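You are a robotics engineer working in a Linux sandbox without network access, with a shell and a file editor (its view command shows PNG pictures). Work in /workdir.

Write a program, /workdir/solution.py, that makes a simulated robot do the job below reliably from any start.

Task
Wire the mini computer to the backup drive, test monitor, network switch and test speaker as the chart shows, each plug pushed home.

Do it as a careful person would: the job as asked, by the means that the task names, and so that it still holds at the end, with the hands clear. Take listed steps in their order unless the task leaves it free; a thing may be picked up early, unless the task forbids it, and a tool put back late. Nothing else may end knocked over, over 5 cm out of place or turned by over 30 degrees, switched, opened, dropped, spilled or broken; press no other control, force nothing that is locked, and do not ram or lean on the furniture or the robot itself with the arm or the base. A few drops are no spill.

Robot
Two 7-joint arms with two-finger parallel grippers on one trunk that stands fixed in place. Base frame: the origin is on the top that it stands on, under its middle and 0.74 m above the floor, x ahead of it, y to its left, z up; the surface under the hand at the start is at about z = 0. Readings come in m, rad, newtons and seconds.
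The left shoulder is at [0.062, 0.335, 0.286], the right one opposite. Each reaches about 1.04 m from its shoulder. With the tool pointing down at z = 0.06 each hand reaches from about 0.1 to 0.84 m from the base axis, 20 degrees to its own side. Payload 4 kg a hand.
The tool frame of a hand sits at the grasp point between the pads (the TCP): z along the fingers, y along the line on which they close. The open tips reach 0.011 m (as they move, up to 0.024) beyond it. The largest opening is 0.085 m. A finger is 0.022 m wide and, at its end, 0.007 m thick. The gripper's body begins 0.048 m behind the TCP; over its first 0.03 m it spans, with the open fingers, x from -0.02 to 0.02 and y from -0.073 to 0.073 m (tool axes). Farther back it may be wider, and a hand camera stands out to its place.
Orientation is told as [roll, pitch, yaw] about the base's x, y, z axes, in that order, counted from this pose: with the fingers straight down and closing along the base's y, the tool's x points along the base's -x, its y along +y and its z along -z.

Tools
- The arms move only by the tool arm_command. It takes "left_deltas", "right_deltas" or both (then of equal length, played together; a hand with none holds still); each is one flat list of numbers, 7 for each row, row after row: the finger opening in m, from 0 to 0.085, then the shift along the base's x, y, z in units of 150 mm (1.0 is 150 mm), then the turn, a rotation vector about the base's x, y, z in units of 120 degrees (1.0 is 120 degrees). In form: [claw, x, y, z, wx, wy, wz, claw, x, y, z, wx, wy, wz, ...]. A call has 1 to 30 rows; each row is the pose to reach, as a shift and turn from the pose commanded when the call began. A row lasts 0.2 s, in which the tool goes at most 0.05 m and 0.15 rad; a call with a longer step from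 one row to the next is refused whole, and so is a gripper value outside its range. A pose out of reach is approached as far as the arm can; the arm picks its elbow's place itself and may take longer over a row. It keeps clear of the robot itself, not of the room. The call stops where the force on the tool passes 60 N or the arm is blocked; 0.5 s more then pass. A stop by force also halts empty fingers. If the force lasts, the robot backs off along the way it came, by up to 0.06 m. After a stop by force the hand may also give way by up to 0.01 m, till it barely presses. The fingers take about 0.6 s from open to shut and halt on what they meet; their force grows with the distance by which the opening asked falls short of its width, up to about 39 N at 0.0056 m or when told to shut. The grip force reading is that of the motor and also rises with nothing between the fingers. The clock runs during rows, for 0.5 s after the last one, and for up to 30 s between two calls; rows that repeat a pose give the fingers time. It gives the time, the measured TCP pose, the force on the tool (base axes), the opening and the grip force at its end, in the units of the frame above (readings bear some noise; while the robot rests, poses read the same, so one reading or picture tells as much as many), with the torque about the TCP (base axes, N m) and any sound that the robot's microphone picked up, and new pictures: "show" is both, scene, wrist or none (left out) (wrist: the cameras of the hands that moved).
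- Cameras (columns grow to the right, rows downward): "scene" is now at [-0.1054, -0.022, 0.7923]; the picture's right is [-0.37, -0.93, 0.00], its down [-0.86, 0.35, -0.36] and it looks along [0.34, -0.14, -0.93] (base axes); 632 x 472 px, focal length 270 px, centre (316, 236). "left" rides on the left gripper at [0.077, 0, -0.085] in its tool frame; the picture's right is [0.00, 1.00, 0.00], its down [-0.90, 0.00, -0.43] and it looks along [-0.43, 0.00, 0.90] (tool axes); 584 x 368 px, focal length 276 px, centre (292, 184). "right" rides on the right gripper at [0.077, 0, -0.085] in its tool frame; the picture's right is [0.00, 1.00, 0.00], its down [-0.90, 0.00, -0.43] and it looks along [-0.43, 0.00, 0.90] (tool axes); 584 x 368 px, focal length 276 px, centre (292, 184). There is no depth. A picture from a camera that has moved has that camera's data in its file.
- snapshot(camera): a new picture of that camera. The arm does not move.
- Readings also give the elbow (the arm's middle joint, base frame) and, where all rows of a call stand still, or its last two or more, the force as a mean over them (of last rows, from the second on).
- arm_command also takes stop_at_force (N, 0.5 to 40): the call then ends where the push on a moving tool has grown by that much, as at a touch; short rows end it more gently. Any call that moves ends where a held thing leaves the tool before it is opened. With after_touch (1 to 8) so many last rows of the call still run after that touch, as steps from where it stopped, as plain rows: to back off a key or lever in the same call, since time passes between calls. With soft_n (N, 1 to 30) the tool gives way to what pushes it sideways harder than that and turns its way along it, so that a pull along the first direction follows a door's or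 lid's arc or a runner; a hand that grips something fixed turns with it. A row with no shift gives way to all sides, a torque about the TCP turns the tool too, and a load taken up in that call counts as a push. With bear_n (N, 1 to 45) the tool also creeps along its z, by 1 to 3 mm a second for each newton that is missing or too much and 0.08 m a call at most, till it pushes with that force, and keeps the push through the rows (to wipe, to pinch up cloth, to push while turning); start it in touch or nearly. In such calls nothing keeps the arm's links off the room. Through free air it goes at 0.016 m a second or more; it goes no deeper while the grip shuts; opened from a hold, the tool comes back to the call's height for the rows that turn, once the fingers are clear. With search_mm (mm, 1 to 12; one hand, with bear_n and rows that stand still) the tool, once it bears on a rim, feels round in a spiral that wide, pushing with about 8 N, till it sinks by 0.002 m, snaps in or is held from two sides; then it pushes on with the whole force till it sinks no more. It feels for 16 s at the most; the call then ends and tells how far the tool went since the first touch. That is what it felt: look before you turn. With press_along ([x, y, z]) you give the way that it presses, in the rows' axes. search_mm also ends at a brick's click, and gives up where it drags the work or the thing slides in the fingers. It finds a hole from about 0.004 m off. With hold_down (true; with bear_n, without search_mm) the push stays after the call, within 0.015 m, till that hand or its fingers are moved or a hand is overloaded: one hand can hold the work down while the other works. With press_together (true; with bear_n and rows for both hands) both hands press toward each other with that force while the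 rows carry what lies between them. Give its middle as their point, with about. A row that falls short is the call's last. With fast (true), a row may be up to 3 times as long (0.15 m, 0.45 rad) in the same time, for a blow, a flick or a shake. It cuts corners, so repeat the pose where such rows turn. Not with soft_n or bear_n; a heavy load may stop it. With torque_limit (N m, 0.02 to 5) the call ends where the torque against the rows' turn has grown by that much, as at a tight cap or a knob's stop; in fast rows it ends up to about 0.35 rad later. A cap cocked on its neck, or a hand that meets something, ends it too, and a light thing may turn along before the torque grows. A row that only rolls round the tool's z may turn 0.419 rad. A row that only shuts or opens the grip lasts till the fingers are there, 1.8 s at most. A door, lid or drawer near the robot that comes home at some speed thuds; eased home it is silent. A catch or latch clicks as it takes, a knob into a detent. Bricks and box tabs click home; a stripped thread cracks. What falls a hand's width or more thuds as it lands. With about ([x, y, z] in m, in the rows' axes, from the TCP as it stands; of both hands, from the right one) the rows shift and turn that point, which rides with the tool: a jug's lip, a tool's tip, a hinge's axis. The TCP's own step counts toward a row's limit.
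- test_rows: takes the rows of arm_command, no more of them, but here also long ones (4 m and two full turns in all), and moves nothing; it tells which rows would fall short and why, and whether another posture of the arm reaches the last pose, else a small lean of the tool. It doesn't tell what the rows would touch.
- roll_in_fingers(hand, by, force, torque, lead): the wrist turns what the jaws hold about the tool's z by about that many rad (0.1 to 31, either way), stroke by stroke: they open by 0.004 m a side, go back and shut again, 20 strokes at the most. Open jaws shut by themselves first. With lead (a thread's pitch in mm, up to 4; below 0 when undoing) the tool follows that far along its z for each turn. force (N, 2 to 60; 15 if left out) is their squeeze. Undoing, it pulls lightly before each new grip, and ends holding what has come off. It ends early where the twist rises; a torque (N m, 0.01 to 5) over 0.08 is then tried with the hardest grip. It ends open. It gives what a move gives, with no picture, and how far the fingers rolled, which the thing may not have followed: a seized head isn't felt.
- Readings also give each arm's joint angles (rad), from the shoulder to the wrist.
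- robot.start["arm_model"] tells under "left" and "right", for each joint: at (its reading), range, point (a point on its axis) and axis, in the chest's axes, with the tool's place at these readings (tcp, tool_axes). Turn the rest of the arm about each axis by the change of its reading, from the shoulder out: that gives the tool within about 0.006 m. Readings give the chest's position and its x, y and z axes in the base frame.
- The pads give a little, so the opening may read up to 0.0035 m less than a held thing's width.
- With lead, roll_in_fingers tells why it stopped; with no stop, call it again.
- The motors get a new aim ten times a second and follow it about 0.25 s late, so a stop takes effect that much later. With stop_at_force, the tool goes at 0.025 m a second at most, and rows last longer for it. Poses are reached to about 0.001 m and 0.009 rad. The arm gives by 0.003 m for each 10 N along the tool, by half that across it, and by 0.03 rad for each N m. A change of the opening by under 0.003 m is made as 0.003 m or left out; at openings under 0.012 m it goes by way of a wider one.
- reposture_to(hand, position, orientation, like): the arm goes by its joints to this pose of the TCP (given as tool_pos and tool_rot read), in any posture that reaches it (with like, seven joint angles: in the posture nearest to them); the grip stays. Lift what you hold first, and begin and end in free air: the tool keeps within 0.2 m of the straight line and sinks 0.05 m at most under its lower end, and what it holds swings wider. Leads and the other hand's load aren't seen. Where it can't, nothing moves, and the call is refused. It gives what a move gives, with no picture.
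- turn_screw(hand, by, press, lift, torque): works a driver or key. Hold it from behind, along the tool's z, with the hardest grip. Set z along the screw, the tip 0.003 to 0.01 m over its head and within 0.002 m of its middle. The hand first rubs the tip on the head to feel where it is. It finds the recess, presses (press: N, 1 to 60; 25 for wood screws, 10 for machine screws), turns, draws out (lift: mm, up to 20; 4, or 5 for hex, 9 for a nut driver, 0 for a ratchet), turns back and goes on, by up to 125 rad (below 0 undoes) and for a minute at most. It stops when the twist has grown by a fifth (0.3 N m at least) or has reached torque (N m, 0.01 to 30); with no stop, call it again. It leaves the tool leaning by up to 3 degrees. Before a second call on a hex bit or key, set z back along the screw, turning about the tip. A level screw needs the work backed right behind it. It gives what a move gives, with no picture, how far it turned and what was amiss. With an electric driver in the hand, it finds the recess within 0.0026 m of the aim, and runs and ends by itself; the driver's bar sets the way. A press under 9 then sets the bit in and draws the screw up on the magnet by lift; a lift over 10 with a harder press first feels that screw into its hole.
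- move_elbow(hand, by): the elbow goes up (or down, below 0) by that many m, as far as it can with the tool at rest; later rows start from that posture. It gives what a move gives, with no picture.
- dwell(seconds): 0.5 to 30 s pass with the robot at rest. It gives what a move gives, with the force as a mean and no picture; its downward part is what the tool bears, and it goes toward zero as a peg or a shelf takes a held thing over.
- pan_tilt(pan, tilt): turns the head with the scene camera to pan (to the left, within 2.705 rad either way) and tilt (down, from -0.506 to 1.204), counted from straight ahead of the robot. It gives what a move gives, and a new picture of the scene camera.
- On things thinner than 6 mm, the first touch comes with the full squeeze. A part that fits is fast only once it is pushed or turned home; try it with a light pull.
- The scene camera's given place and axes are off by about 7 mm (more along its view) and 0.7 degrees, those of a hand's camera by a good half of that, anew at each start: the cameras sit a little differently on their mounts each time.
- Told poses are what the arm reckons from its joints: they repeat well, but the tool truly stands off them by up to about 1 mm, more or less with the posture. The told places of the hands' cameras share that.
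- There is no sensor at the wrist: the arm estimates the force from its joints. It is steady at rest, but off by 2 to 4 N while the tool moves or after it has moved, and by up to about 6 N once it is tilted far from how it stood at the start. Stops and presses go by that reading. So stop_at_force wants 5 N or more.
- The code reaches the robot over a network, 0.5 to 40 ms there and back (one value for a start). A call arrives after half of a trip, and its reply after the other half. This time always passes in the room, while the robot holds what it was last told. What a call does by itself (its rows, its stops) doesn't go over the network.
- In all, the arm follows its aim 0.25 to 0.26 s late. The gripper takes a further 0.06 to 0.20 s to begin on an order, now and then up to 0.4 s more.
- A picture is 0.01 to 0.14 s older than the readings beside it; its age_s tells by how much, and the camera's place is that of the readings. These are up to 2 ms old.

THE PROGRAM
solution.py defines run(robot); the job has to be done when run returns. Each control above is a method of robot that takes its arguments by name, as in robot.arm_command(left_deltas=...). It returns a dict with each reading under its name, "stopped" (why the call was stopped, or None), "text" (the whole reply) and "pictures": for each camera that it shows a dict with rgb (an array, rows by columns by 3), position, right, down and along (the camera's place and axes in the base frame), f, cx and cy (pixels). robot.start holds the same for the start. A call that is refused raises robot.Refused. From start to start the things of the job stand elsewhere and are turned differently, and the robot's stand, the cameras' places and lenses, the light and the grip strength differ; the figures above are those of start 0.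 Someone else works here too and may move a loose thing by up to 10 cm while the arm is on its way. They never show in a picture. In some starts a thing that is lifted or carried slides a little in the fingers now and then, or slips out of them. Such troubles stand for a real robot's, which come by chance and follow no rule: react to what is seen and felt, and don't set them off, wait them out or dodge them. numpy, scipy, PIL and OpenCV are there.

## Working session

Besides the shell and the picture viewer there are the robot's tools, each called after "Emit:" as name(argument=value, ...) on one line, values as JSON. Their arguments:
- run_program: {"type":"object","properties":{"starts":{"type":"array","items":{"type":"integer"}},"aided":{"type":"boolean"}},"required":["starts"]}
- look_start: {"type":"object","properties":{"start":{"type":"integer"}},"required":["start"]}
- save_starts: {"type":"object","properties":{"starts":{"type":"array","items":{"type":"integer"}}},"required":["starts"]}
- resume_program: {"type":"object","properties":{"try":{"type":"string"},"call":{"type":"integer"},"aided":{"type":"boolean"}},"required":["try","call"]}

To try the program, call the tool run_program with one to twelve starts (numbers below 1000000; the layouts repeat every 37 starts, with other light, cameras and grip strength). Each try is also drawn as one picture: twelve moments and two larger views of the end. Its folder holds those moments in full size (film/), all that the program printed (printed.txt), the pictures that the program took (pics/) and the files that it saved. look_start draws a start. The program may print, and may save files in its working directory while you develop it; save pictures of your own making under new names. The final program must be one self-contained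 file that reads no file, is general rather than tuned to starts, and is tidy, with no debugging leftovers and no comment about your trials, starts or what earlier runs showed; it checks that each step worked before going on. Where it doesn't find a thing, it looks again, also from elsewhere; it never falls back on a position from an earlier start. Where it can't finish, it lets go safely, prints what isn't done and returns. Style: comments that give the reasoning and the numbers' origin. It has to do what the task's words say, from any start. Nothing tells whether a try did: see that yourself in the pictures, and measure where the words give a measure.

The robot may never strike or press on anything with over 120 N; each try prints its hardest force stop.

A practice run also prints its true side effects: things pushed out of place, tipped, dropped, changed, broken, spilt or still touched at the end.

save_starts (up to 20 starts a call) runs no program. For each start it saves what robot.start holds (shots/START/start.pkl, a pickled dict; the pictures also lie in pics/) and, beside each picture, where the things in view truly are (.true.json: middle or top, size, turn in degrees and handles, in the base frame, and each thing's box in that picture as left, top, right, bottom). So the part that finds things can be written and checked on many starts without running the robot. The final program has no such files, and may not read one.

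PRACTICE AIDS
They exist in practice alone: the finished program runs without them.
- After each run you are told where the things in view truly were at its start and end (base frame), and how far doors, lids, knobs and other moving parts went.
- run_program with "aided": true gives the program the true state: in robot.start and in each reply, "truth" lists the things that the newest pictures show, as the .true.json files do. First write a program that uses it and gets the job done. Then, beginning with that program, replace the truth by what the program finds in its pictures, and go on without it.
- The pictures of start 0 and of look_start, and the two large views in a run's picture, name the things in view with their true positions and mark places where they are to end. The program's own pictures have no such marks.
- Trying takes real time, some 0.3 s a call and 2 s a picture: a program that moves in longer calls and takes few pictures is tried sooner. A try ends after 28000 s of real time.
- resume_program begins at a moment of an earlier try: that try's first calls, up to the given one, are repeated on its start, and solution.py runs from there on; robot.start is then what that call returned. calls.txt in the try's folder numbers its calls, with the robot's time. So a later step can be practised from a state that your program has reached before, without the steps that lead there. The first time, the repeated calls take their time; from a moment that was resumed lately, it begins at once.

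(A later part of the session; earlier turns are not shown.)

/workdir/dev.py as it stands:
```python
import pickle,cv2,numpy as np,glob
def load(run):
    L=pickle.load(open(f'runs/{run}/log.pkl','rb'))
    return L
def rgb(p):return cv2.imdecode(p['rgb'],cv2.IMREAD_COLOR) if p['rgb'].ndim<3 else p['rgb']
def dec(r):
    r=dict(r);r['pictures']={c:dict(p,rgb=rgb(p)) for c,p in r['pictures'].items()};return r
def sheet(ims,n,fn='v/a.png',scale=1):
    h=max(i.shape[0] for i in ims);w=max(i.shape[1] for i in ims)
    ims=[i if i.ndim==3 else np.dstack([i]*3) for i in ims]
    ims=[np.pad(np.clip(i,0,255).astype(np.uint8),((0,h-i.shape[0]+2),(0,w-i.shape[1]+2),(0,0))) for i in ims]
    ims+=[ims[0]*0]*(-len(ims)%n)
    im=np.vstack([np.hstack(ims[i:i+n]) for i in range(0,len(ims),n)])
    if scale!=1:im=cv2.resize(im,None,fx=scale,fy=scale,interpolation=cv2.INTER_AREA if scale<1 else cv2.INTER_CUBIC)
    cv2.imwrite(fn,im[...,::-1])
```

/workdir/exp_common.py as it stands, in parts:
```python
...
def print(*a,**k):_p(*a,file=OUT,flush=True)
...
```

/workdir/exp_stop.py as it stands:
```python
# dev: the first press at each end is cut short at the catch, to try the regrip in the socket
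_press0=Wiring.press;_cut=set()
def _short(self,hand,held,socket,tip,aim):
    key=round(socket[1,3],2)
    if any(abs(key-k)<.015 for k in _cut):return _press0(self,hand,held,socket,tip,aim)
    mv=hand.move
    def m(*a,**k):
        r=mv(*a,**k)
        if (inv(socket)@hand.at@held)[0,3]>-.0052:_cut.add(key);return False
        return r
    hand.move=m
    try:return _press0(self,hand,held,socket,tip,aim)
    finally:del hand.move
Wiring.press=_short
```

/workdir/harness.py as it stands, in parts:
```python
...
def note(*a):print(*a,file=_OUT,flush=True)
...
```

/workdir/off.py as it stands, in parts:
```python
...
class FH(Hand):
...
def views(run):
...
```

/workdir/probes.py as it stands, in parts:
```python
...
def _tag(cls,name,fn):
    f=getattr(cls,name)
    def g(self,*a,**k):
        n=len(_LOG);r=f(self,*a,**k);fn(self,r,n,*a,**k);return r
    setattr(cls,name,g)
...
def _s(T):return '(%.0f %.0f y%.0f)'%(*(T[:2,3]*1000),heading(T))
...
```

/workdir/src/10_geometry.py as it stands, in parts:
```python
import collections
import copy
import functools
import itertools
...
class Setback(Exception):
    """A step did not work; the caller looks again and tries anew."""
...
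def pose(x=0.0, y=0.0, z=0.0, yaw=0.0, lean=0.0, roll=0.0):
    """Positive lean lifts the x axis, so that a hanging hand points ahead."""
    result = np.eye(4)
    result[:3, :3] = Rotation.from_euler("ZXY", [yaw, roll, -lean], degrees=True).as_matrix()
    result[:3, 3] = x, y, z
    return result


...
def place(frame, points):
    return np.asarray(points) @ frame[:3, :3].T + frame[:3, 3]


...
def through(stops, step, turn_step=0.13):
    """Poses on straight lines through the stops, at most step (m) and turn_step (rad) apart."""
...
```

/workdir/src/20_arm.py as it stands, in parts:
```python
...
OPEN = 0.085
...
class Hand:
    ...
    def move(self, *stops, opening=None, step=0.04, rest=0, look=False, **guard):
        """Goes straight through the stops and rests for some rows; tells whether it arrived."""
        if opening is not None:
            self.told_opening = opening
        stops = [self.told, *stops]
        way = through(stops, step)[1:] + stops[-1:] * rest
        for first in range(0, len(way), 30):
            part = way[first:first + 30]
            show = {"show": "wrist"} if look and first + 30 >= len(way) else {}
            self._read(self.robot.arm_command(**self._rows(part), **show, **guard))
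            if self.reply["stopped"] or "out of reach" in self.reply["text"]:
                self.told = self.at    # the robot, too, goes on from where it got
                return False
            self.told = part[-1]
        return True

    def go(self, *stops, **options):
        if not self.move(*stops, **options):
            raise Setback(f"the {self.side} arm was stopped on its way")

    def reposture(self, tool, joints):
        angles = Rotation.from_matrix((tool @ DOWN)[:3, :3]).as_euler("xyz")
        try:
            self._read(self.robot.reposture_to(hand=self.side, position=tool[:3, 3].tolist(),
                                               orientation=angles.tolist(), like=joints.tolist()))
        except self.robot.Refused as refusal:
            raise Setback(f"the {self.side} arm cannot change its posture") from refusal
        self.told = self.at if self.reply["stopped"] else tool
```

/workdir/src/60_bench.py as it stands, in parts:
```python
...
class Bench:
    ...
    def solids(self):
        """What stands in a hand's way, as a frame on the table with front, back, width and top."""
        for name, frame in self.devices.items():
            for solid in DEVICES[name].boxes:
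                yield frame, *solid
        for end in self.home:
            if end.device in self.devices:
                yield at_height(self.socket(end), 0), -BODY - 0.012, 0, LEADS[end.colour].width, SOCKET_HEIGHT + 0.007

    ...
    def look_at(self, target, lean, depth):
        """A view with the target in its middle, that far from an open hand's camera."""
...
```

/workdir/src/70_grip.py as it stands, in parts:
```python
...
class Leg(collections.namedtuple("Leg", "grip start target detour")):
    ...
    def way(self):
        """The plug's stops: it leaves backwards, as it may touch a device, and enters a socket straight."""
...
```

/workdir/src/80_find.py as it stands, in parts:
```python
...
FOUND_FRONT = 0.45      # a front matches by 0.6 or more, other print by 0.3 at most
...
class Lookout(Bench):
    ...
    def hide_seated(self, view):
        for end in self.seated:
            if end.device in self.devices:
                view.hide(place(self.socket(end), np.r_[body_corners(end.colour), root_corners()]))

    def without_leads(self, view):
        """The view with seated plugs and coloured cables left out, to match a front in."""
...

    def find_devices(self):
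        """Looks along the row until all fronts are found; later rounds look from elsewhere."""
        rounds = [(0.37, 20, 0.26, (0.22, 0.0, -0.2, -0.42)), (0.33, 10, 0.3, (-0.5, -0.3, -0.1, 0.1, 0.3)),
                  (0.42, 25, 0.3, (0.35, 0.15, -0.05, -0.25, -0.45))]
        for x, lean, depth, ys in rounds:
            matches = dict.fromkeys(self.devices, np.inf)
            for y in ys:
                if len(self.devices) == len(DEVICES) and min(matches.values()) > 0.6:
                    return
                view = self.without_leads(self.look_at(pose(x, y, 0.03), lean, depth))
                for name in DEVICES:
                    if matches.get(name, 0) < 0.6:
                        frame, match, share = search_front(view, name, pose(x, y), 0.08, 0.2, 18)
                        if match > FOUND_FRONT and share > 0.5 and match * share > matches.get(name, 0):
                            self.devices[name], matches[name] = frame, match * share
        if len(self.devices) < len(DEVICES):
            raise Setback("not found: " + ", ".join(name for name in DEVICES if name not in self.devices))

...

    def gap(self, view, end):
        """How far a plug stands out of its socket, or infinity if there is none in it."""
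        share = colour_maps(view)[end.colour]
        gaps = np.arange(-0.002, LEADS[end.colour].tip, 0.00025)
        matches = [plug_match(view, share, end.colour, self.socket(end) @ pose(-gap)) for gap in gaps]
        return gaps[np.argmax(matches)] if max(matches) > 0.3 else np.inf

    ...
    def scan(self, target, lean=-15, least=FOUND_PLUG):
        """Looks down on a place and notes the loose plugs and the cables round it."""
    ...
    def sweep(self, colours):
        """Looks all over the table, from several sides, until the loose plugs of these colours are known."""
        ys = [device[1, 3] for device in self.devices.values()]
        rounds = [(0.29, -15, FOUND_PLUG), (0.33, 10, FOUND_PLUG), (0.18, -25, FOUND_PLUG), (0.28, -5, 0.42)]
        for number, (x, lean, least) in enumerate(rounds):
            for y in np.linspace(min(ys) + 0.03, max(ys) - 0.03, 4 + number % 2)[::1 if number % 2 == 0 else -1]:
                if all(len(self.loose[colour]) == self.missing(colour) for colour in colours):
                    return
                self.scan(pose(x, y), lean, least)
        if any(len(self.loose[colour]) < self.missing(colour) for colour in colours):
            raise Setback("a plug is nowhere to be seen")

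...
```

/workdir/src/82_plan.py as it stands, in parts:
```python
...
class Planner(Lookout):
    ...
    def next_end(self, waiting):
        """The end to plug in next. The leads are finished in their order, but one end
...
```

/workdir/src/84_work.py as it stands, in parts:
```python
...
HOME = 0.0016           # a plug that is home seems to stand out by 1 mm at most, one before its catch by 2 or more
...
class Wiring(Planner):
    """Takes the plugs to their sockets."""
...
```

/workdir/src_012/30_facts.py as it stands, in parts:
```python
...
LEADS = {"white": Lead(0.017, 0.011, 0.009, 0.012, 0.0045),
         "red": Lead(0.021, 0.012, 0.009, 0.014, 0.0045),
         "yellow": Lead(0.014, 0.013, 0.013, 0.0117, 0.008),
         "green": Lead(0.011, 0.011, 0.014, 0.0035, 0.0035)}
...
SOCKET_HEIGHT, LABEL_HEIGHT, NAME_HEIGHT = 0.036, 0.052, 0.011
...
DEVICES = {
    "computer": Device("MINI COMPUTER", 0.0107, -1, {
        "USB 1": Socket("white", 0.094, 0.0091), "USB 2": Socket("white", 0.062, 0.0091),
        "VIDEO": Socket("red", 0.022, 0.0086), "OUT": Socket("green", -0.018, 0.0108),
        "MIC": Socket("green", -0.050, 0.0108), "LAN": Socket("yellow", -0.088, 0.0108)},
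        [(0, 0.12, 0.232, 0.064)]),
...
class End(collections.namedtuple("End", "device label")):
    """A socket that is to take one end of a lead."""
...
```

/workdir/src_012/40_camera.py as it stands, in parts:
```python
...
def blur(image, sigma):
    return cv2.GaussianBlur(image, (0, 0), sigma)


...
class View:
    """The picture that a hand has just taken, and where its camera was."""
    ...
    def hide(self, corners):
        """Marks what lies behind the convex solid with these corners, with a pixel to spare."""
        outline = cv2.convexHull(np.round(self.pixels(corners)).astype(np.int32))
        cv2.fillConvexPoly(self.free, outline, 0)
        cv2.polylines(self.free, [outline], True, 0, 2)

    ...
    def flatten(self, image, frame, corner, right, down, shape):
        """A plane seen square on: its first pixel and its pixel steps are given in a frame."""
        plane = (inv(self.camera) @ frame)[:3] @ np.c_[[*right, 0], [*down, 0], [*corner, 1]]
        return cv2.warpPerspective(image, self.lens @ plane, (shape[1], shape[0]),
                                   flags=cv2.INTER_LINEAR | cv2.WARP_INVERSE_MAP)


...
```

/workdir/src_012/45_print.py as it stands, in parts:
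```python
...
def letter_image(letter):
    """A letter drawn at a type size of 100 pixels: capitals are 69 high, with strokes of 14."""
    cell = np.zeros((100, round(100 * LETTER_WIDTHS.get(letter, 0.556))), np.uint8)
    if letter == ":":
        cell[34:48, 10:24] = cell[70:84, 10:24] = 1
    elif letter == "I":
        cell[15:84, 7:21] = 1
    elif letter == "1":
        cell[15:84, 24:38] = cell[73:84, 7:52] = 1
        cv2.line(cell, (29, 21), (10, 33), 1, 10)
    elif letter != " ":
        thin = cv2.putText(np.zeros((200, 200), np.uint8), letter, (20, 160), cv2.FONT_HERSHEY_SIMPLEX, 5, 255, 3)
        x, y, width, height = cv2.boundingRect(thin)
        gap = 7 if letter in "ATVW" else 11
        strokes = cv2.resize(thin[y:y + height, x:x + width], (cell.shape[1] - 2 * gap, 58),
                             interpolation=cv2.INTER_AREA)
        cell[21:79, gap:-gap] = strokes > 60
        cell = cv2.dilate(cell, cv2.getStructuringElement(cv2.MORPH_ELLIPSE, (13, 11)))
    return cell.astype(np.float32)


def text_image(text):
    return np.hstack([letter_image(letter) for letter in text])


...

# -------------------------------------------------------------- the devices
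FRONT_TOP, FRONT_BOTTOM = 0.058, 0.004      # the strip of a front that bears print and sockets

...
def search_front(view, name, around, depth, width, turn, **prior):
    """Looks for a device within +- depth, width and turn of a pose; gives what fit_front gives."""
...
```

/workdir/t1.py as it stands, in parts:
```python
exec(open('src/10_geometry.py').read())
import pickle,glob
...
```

View /workdir/v/a.png

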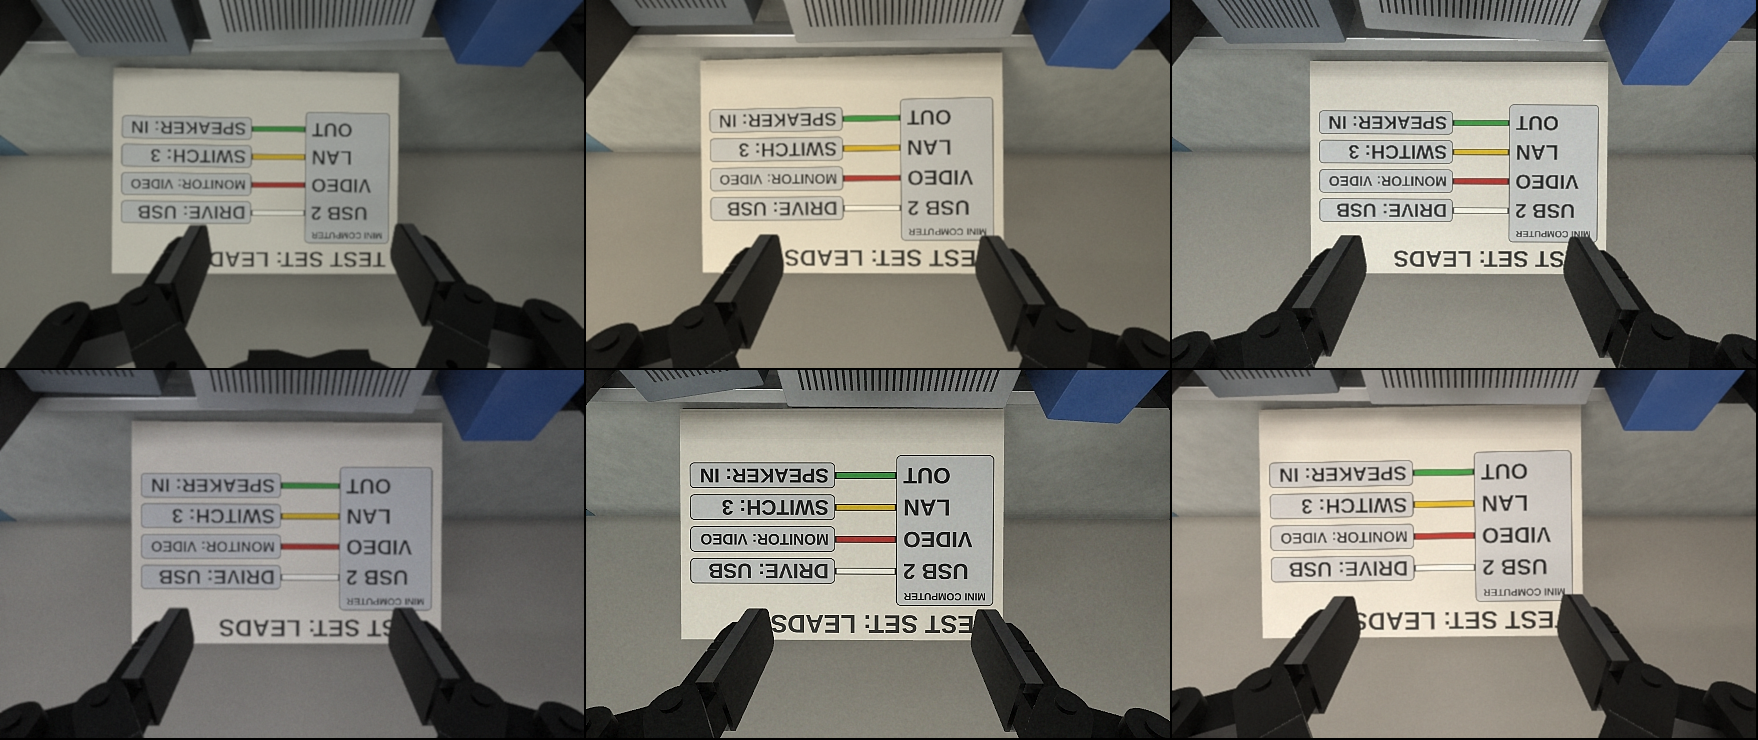

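```bash
cd /workdir && python3 - <<'E'
s=open('src/45_print.py').read()
s=s.replace('''# -------------------------------------------------------------- the devices
''','''def read_choice(view, stem, endings):
    """Which of the endings follows the stem somewhere on a sheet in sight, or None if that is unclear."""
    # The hand's camera sees upright things upside down; doubled, the letters are 24 to 60 pixels in size.
    page = blur(cv2.resize(-view.grey[::-1, ::-1], None, fx=2, fy=2, interpolation=cv2.INTER_CUBIC), 1.5)

    def search(area, text, size):
        model = cv2.resize(text_image(text), None, fx=size / 100, fy=size / 100, interpolation=cv2.INTER_AREA)
        _, match, _, (column, row) = cv2.minMaxLoc(cv2.matchTemplate(area, blur(model, 1.7), cv2.TM_CCOEFF_NORMED))
        return match, size, column + model.shape[1], row, len(text)

    match, size, right, top, _ = max(search(page, stem + ending, size)
                                     for ending in endings for size in np.geomspace(24, 60, 30))
    # The endings alone tell more than whole lines, which are nearly alike.
    width, margin = max(text_image(ending).shape[1] for ending in endings) * size / 100, size / 4
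    area = cv2.getRectSubPix(page, (int(width + 2 * margin), int(size + margin)), (right - width / 2, top + size / 2))
    (second, _), (best, ending) = sorted((search(area, ending, size)[0], ending) for ending in endings)[-2:]
    return ending if min(match, best) > 0.8 and best > second + 0.04 else None


# -------------------------------------------------------------- the devices
''')
s=s.replace(", row, len(text)",", row").replace("match, size, right, top, _ = max","match, size, right, top = max").replace('''                                     for ending in endings for size''','''                                  for ending in endings for size''')
open('src/45_print.py','w').write(s)
E
cat > t16.py <<'E'
from off import *
src=open('src/45_print.py').read();src=src[src.index('def read_choice'):src.index('# -------------------------------------------------------------- the devices')]
exec(src.replace("    return ending if","    print('   ',stem,ending,'%.2f %.2f %.2f'%(match,best,second),end='')\n    return ending if"))
for k in (1,3,11,14,17,19):
    for n,name,kw,r in load('012_start%d'%k):
        if r.get('tag')=='chart':
            v=View(FH(r))
            print(k,[read_choice(v,*T) for T in (('USB ','12'),('',['OUT','MIC']),('SWITCH: ','1234'))])
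# digits on the switch's front, from survey pictures
ims=[]
for n,t,v,r in views('013_start17')+views('012_start3'):
    if t=='survey' and r['device']=='switch':
        out=[]
        for d,so in DEVICES['switch'].sockets.items():
            g=.0108/40
            a=v.flatten(v.grey,r['frame'],(0,so.left+20*g,LABEL_HEIGHT+25*g),(0,-g,0),(0,0,-g),(50,41));ims.append(a)
            sc=[cv2.matchTemplate(a,blur(cv2.resize(text_image(e),None,fx=.4,fy=.4,interpolation=cv2.INTER_AREA),2.5),cv2.TM_CCOEFF_NORMED).max() for e in '1234']
            out.append(np.round(sc,2))
        print(*out)
sheet(ims[:16]+[255*cv2.resize(text_image(e),None,fx=.4,fy=.4,interpolation=cv2.INTER_AREA) for e in '1234'],4,scale=3)
E
python3 t16.py
```

```text
    USB  2 0.95 0.93 0.63     OUT 0.97 0.97 0.45    SWITCH:  3 0.92 0.91 0.781 ['2', 'OUT', '3']
    USB  2 0.94 0.93 0.63     OUT 0.97 0.96 0.41    SWITCH:  3 0.92 0.88 0.753 ['2', 'OUT', '3']
    USB  2 0.92 0.90 0.58     OUT 0.96 0.95 0.40    SWITCH:  3 0.92 0.83 0.7011 ['2', 'OUT', '3']
    USB  2 0.96 0.92 0.64     OUT 0.97 0.98 0.45    SWITCH:  3 0.92 0.87 0.7614 ['2', 'OUT', '3']
    USB  2 0.92 0.90 0.58     OUT 0.96 0.97 0.40    SWITCH:  3 0.90 0.82 0.7217 ['2', 'OUT', '3']
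    USB  2 0.92 0.94 0.60     OUT 0.96 0.96 0.41    SWITCH:  3 0.88 0.84 0.7319 ['2', 'OUT', '3']
[0.95 0.81 0.82 0.6 ] [0.61 0.85 0.62 0.44] [0.79 0.79 0.89 0.57] [0.77 0.69 0.75 0.81]
[0.94 0.82 0.82 0.59] [0.66 0.9  0.63 0.45] [0.79 0.78 0.88 0.58] [0.74 0.7  0.77 0.81]
[0.94 0.79 0.81 0.64] [0.69 0.9  0.67 0.5 ] [0.84 0.85 0.89 0.69] [0.75 0.7  0.77 0.87]
[0.94 0.8  0.82 0.6 ] [0.67 0.89 0.68 0.52] [0.76 0.78 0.82 0.53] [0.74 0.73 0.74 0.86]
[0.96 0.81 0.81 0.6 ] [0.62 0.86 0.61 0.45] [0.76 0.81 0.85 0.53] [0.77 0.69 0.75 0.81]
[0.93 0.79 0.79 0.6 ] [0.63 0.85 0.6  0.44] [0.79 0.81 0.87 0.56] [0.76 0.68 0.74 0.79]
[0.93 0.77 0.79 0.56] [0.71 0.91 0.66 0.54] [0.79 0.8  0.87 0.59] [0.73 0.66 0.73 0.82]
[0.94 0.78 0.8  0.57] [0.68 0.89 0.66 0.53] [0.79 0.8  0.86 0.55] [0.74 0.67 0.73 0.83]
[0.91 0.76 0.76 0.57] [0.66 0.86 0.65 0.47] [0.77 0.79 0.86 0.55] [0.74 0.67 0.74 0.84]
[0.96 0.84 0.83 0.65] [0.63 0.85 0.63 0.44] [0.8  0.83 0.88 0.61] [0.78 0.71 0.76 0.82]
[0.96 0.81 0.82 0.58] [0.72 0.93 0.69 0.54] [0.78 0.8  0.88 0.56] [0.76 0.68 0.75 0.86]
[0.95 0.81 0.81 0.58] [0.62 0.86 0.63 0.47] [0.78 0.8  0.84 0.56] [0.75 0.68 0.75 0.84]
```

```bash
cd /workdir && python3 - <<'E'
s=open('src/45_print.py').read()
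s=s.replace('''    elif letter != " ":
''','''    elif letter == "3":
        cv2.ellipse(cell, (27, 34), (17, 14), 0, -165, 100, 1, 12)
        cv2.ellipse(cell, (27, 63), (18, 15), 0, -100, 165, 1, 12)
    elif letter != " ":
''')
s=s.replace("if min(match, best) > 0.8 and best > second + 0.04 else None","if match > 0.8 and best > max(0.7, second + 0.04) else None")
open('src/45_print.py','w').write(s)

s=open('src/20_arm.py').read()
s=s.replace('''        except self.robot.Refused as refusal:
            raise Setback(f"the {self.side} arm cannot change its posture") from refusal
        self.told = self.at if self.reply["stopped"] else tool
''','''            self.told = self.at if self.reply["stopped"] else tool
        except self.robot.Refused:
            self.go(tool)       # in the present posture, then
''')
s=s.replace("            self.told_opening = opening\n","            self.told_opening = min(opening, OPEN)\n")
s=s.replace('''    def reposture(self, tool, joints):
''','''    def reposture(self, tool, joints):
        """Goes to a pose in free air, in the posture nearest to these joint angles."""
''')
open('src/20_arm.py','w').write(s)

s=open('src/60_bench.py').read()
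s=s.replace('''            if end.device in self.devices:
                yield at_height''','''            yield at_height''')
open('src/60_bench.py','w').write(s)

s=open('src/80_find.py').read()
s=s.replace('''            if end.device in self.devices:
                view.hide(place(self.socket''','''            view.hide(place(self.socket''')
a=s.index("    def find_devices(");b=s.index("    def gap(")
s=s[:a]+'''    def find_devices(self, names):
        """Looks along the row until these fronts are found; later rounds look from elsewhere."""
        rounds = [(0.37, 20, 0.26, (0.22, 0.0, -0.2, -0.42)), (0.33, 10, 0.3, (-0.5, -0.3, -0.1, 0.1, 0.3)),
                  (0.42, 25, 0.3, (0.35, 0.15, -0.05, -0.25, -0.45))]
        matches = dict.fromkeys(names, 0)
        for x, lean, depth, ys in rounds:
            for y in ys:
                unsure = [name for name in names if matches[name] < 0.6]
                if not unsure:
                    return
                with contextlib.suppress(Setback):
                    view = self.without_leads(self.look_at(pose(x, y, 0.03), lean, depth))
                    for name in unsure:
                        frame, match, share = search_front(view, name, pose(x, y), 0.08, 0.2, 18)
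                        if match > FOUND_FRONT and share > 0.5 and match * share > matches[name]:
                            self.devices[name], matches[name] = frame, match * share
            if all(matches.values()):
                return
        raise Setback("not found: " + ", ".join(name for name in names if not matches[name]))

    def survey(self, name):
        """Measures a device's pose from close by; looks for it anew if it is gone from there."""
        for lean in (20, 10, 25):
            view = self.look_at(self.devices[name] @ pose(-0.01, 0, 0.03), lean, 0.22)
            frame, match, share = search_front(self.without_leads(view), name, self.devices[name], 0.015, 0.02, 9)
            if match > FOUND_FRONT and share > 0.25:
                self.devices[name] = frame
                return view
            self.find_devices([name])
        raise Setback(f"the {name}'s front cannot be made out")

    def read_chart(self):
        """Reads the chart behind the computer. The leads' kinds leave three things open:
        which USB socket, which audio socket and which port of the switch."""
        for left, depth in itertools.product((-0.045, 0.06, -0.15, 0.17, -0.26), (0.36, 0.44)):
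            view = self.look_at(pose(*self.devices["computer"][:2, 3] + [0.25, left], 0.17), 35, depth)
            usb, audio, port = (read_choice(view, "USB ", "12"), read_choice(view, "", ("OUT", "MIC")),
                                read_choice(view, "SWITCH: ", "1234"))
            if usb and audio and port:
                self.ends = [End("computer", "USB " + usb), End("drive", "USB"),
                             End("computer", "VIDEO"), End("monitor", "VIDEO"),
                             End("computer", "LAN"), End("switch", port),
                             End("computer", audio), End("speaker", "IN")]
                return
        raise Setback("the chart cannot be read")

'''+s[b:]
s=s.replace('''                self.scan(pose(x, y), lean, least)
''','''                with contextlib.suppress(Setback):
                    self.scan(pose(x, y), lean, least)
''')
open('src/80_find.py','w').write(s)
s=open('src/10_geometry.py').read().replace("import copy\n","import contextlib\nimport copy\n")
open('src/10_geometry.py','w').write(s)

open('src/86_run.py','w').write('''
    def check(self, name):
        """Looks whether a device's plugs are still home."""
        view = self.survey(name)
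        self.home -= {end for end in self.home if end.device == name and self.gap(view, end) > HOME}

    def attempt(self, step, *arguments):
        """Tells whether a step went through."""
        try:
            step(*arguments)
        except (Setback, self.robot.Refused) as trouble:
            print("Setback:", trouble)
            return False
        return True

    def prepare(self):
        steps = [(self.calibrate, hand) for hand in self.hands[::-1]]
        steps += [(self.find_devices, list(DEVICES)), (self.read_chart,)]
        return all(any(self.attempt(*step) for _ in range(2)) for step in steps)

    def wire(self):
        """Works in rounds: an end that gives trouble waits till the other leads are out of its way."""
        self.attempt(self.sweep, LEADS)
        tries = collections.Counter()
        for allowed in (3, 6, 9):
            while waiting := [end for end in self.ends if end not in self.home and tries[end] < allowed]:
                end = self.next_end(waiting)
                tries[end] += 1
                self.attempt(self.connect, end)
            for name in DEVICES:
                self.attempt(self.check, name)
            if len(self.home) == len(self.ends):
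                return


def run(robot):
    job = Wiring(robot)
    if job.prepare():
        job.wire()
    for hand in job.hands:
        job.attempt(job.park, hand)
    undone = [f"{end.device} {end.label}" for end in job.ends if end not in job.home]
    if undone or not job.ends:
        print("Not done:", ", ".join(undone) or "no lead is plugged in")
    else:
        print("All plugs are home.")
''')
s=open('probes.py').read()
s+='''_tag(Lookout,'read_chart',lambda s,r,n:(_LOG[-1][3].update(tag='chart'),note('CHART',[e.label for e in s.ends])))
_tag(Lookout,'find_devices',lambda s,r,n,names:note('DEV',{n:_s(f) for n,f in s.devices.items()}))
_print=print
def print(*a,**k):
    if k or not str(a[0]).startswith('Setback'):_print(*a,**k)
    else:note('SETBACK',*a[1:])
'''
open('probes.py','w').write(s)
E
tail -5 src/84_work.py | cat -A | tail -3; python3 t16.py | head -8
cat > mk.sh <<'E'
python3 build.py src/[1-8]*.py "$@" probes.py harness.py && python3 -c "import solution"
E
sh mk.sh exp_stop.py
```

```text
        self.seated.add(end)$
        if snapped or gap < HOME:   # without a snap, it looked home and has borne a firm push$
            self.home.add(end)$Traceback (most recent call last):
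  File "/workdir/t16.py", line 1, in <module>
    from off import *
  File "/workdir/off.py", line 2, in <module>
    for f in sorted(glob.glob('/workdir/src/[1-8]*.py')):exec(compile(open(f).read(),f,'exec'))
                                                              ~~~~~~~^^^^^^^^^^^^^^^^^^^^^^^^^
  File "/workdir/src/86_run.py", line 2
    def check(self, name):
IndentationError: unexpected indent
```

Emit:
run_program(starts=[17,14], aided=true)

```text
start 17: the program ran to its end; ended at 1136 s after 565 calls; force stops 0; side effects: none; picture: runs/015_start17/film.png
truly, at the start (base frame, m): white usb lead middle [0.208, 0.041, 0.003]; white plug middle [0.267, -0.031, 0.006], turned -101.0 degrees; white plug middle [0.289, 0.086, 0.006], turned -101.0 degrees; red video lead middle [0.134, 0.003, 0.003]; red plug middle [0.236, -0.158, 0.006], turned -92.0 degrees; red plug middle [0.249, 0.155, 0.006], turned -92.0 degrees; yellow network lead middle [0.257, -0.268, 0.003]; yellow plug middle [0.338, -0.206, 0.007], turned -96.0 degrees; yellow plug middle [0.324, -0.345, 0.007], turned -96.0 degrees; green audio lead middle [0.232, -0.296, 0.003]; green plug middle [0.326, -0.159, 0.006], turned -88.0 degrees; green plug middle [0.34, -0.494, 0.006], turned -88.0 degrees; backup drive middle [0.441, 0.074, 0.055], turned -93.0 degrees; test speaker middle [0.447, -0.457, 0.075], turned -96.0 degrees; network switch middle [0.447, -0.308, 0.031], turned -82.0 degrees; mini computer middle [0.458, -0.101, 0.032], turned -90.0 degrees
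truly, at the end (base frame, m): white usb lead middle [0.317, 0.017, 0.031]; white plug middle [0.388, -0.039, 0.036], turned -90.0 degrees; white plug middle [0.388, 0.073, 0.036], turned -90.0 degrees; red video lead middle [0.281, 0.078, 0.014]; red plug middle [0.388, -0.079, 0.036], turned -90.0 degrees; red plug middle [0.388, 0.235, 0.036], turned -90.0 degrees; yellow network lead middle [0.314, -0.254, 0.031]; yellow plug middle [0.39, -0.189, 0.036], turned -90.0 degrees; yellow plug middle [0.39, -0.32, 0.036], turned -90.0 degrees; green audio lead middle [0.292, -0.257, 0.015]; green plug middle [0.391, -0.119, 0.036], turned -90.0 degrees; green plug middle [0.39, -0.46, 0.036], turned -90.0 degrees; test monitor middle [0.459, 0.235, 0.101], turned -90.0 degrees; backup drive middle [0.459, 0.073, 0.055], turned -90.0 degrees; security module middle [0.232, -0.809, 0.019], turned -90.0 degrees; network card middle [0.267, -0.747, 0.04], turned -90.0 degrees
All plugs are home.

start 14: the program ran to its end; ended at 1562 s after 756 calls; force stops 0; side effects: none; picture: runs/015_start14/film.png
truly, at the start (base frame, m): white usb lead middle [0.255, -0.016, 0.003]; white plug middle [0.347, -0.03, 0.006], turned -59.0 degrees; white plug middle [0.284, 0.073, 0.006], turned -58.0 degrees; red video lead middle [0.209, 0.186, 0.004]; red plug middle [0.314, 0.03, 0.006], turned -89.0 degrees; red plug middle [0.321, 0.342, 0.006], turned -90.0 degrees; yellow network lead middle [0.205, -0.129, 0.003]; yellow plug middle [0.295, -0.079, 0.007], turned -103.0 degrees; yellow plug middle [0.262, -0.215, 0.007], turned -103.0 degrees; green audio lead middle [0.176, -0.188, 0.003]; green plug middle [0.267, -0.007, 0.006], turned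 -82.0 degrees; green plug middle [0.308, -0.34, 0.006], turned -82.0 degrees; backup drive middle [0.458, 0.181, 0.055], turned -90.0 degrees; test monitor middle [0.458, 0.334, 0.101], turned -90.0 degrees; network switch middle [0.436, -0.222, 0.031], turned -92.0 degrees; test speaker middle [0.456, -0.356, 0.075], turned -89.0 degrees
truly, at the end (base frame, m): white usb lead middle [0.319, 0.12, 0.024]; white plug middle [0.387, 0.056, 0.035], turned -90.0 degrees; white plug middle [0.388, 0.182, 0.036], turned -90.0 degrees; red video lead middle [0.284, 0.175, 0.013]; red plug middle [0.388, 0.016, 0.036], turned -91.0 degrees; red plug middle [0.388, 0.335, 0.036], turned -90.0 degrees; yellow network lead middle [0.317, -0.166, 0.03]; yellow plug middle [0.39, -0.094, 0.036], turned -90.0 degrees; yellow plug middle [0.391, -0.239, 0.036], turned -90.0 degrees; green audio lead middle [0.279, -0.191, 0.014]; green plug middle [0.391, -0.024, 0.036], turned -90.0 degrees; green plug middle [0.391, -0.356, 0.036], turned -89.0 degrees; test monitor middle [0.459, 0.335, 0.101], turned -90.0 degrees; backup drive middle [0.459, 0.181, 0.055], turned -90.0 degrees; security module middle [0.232, -0.709, 0.019], turned -90.0 degrees; coin cell middle [0.28, -0.759, 0.014], turned -90.0 degrees
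Not done: computer USB 2
```

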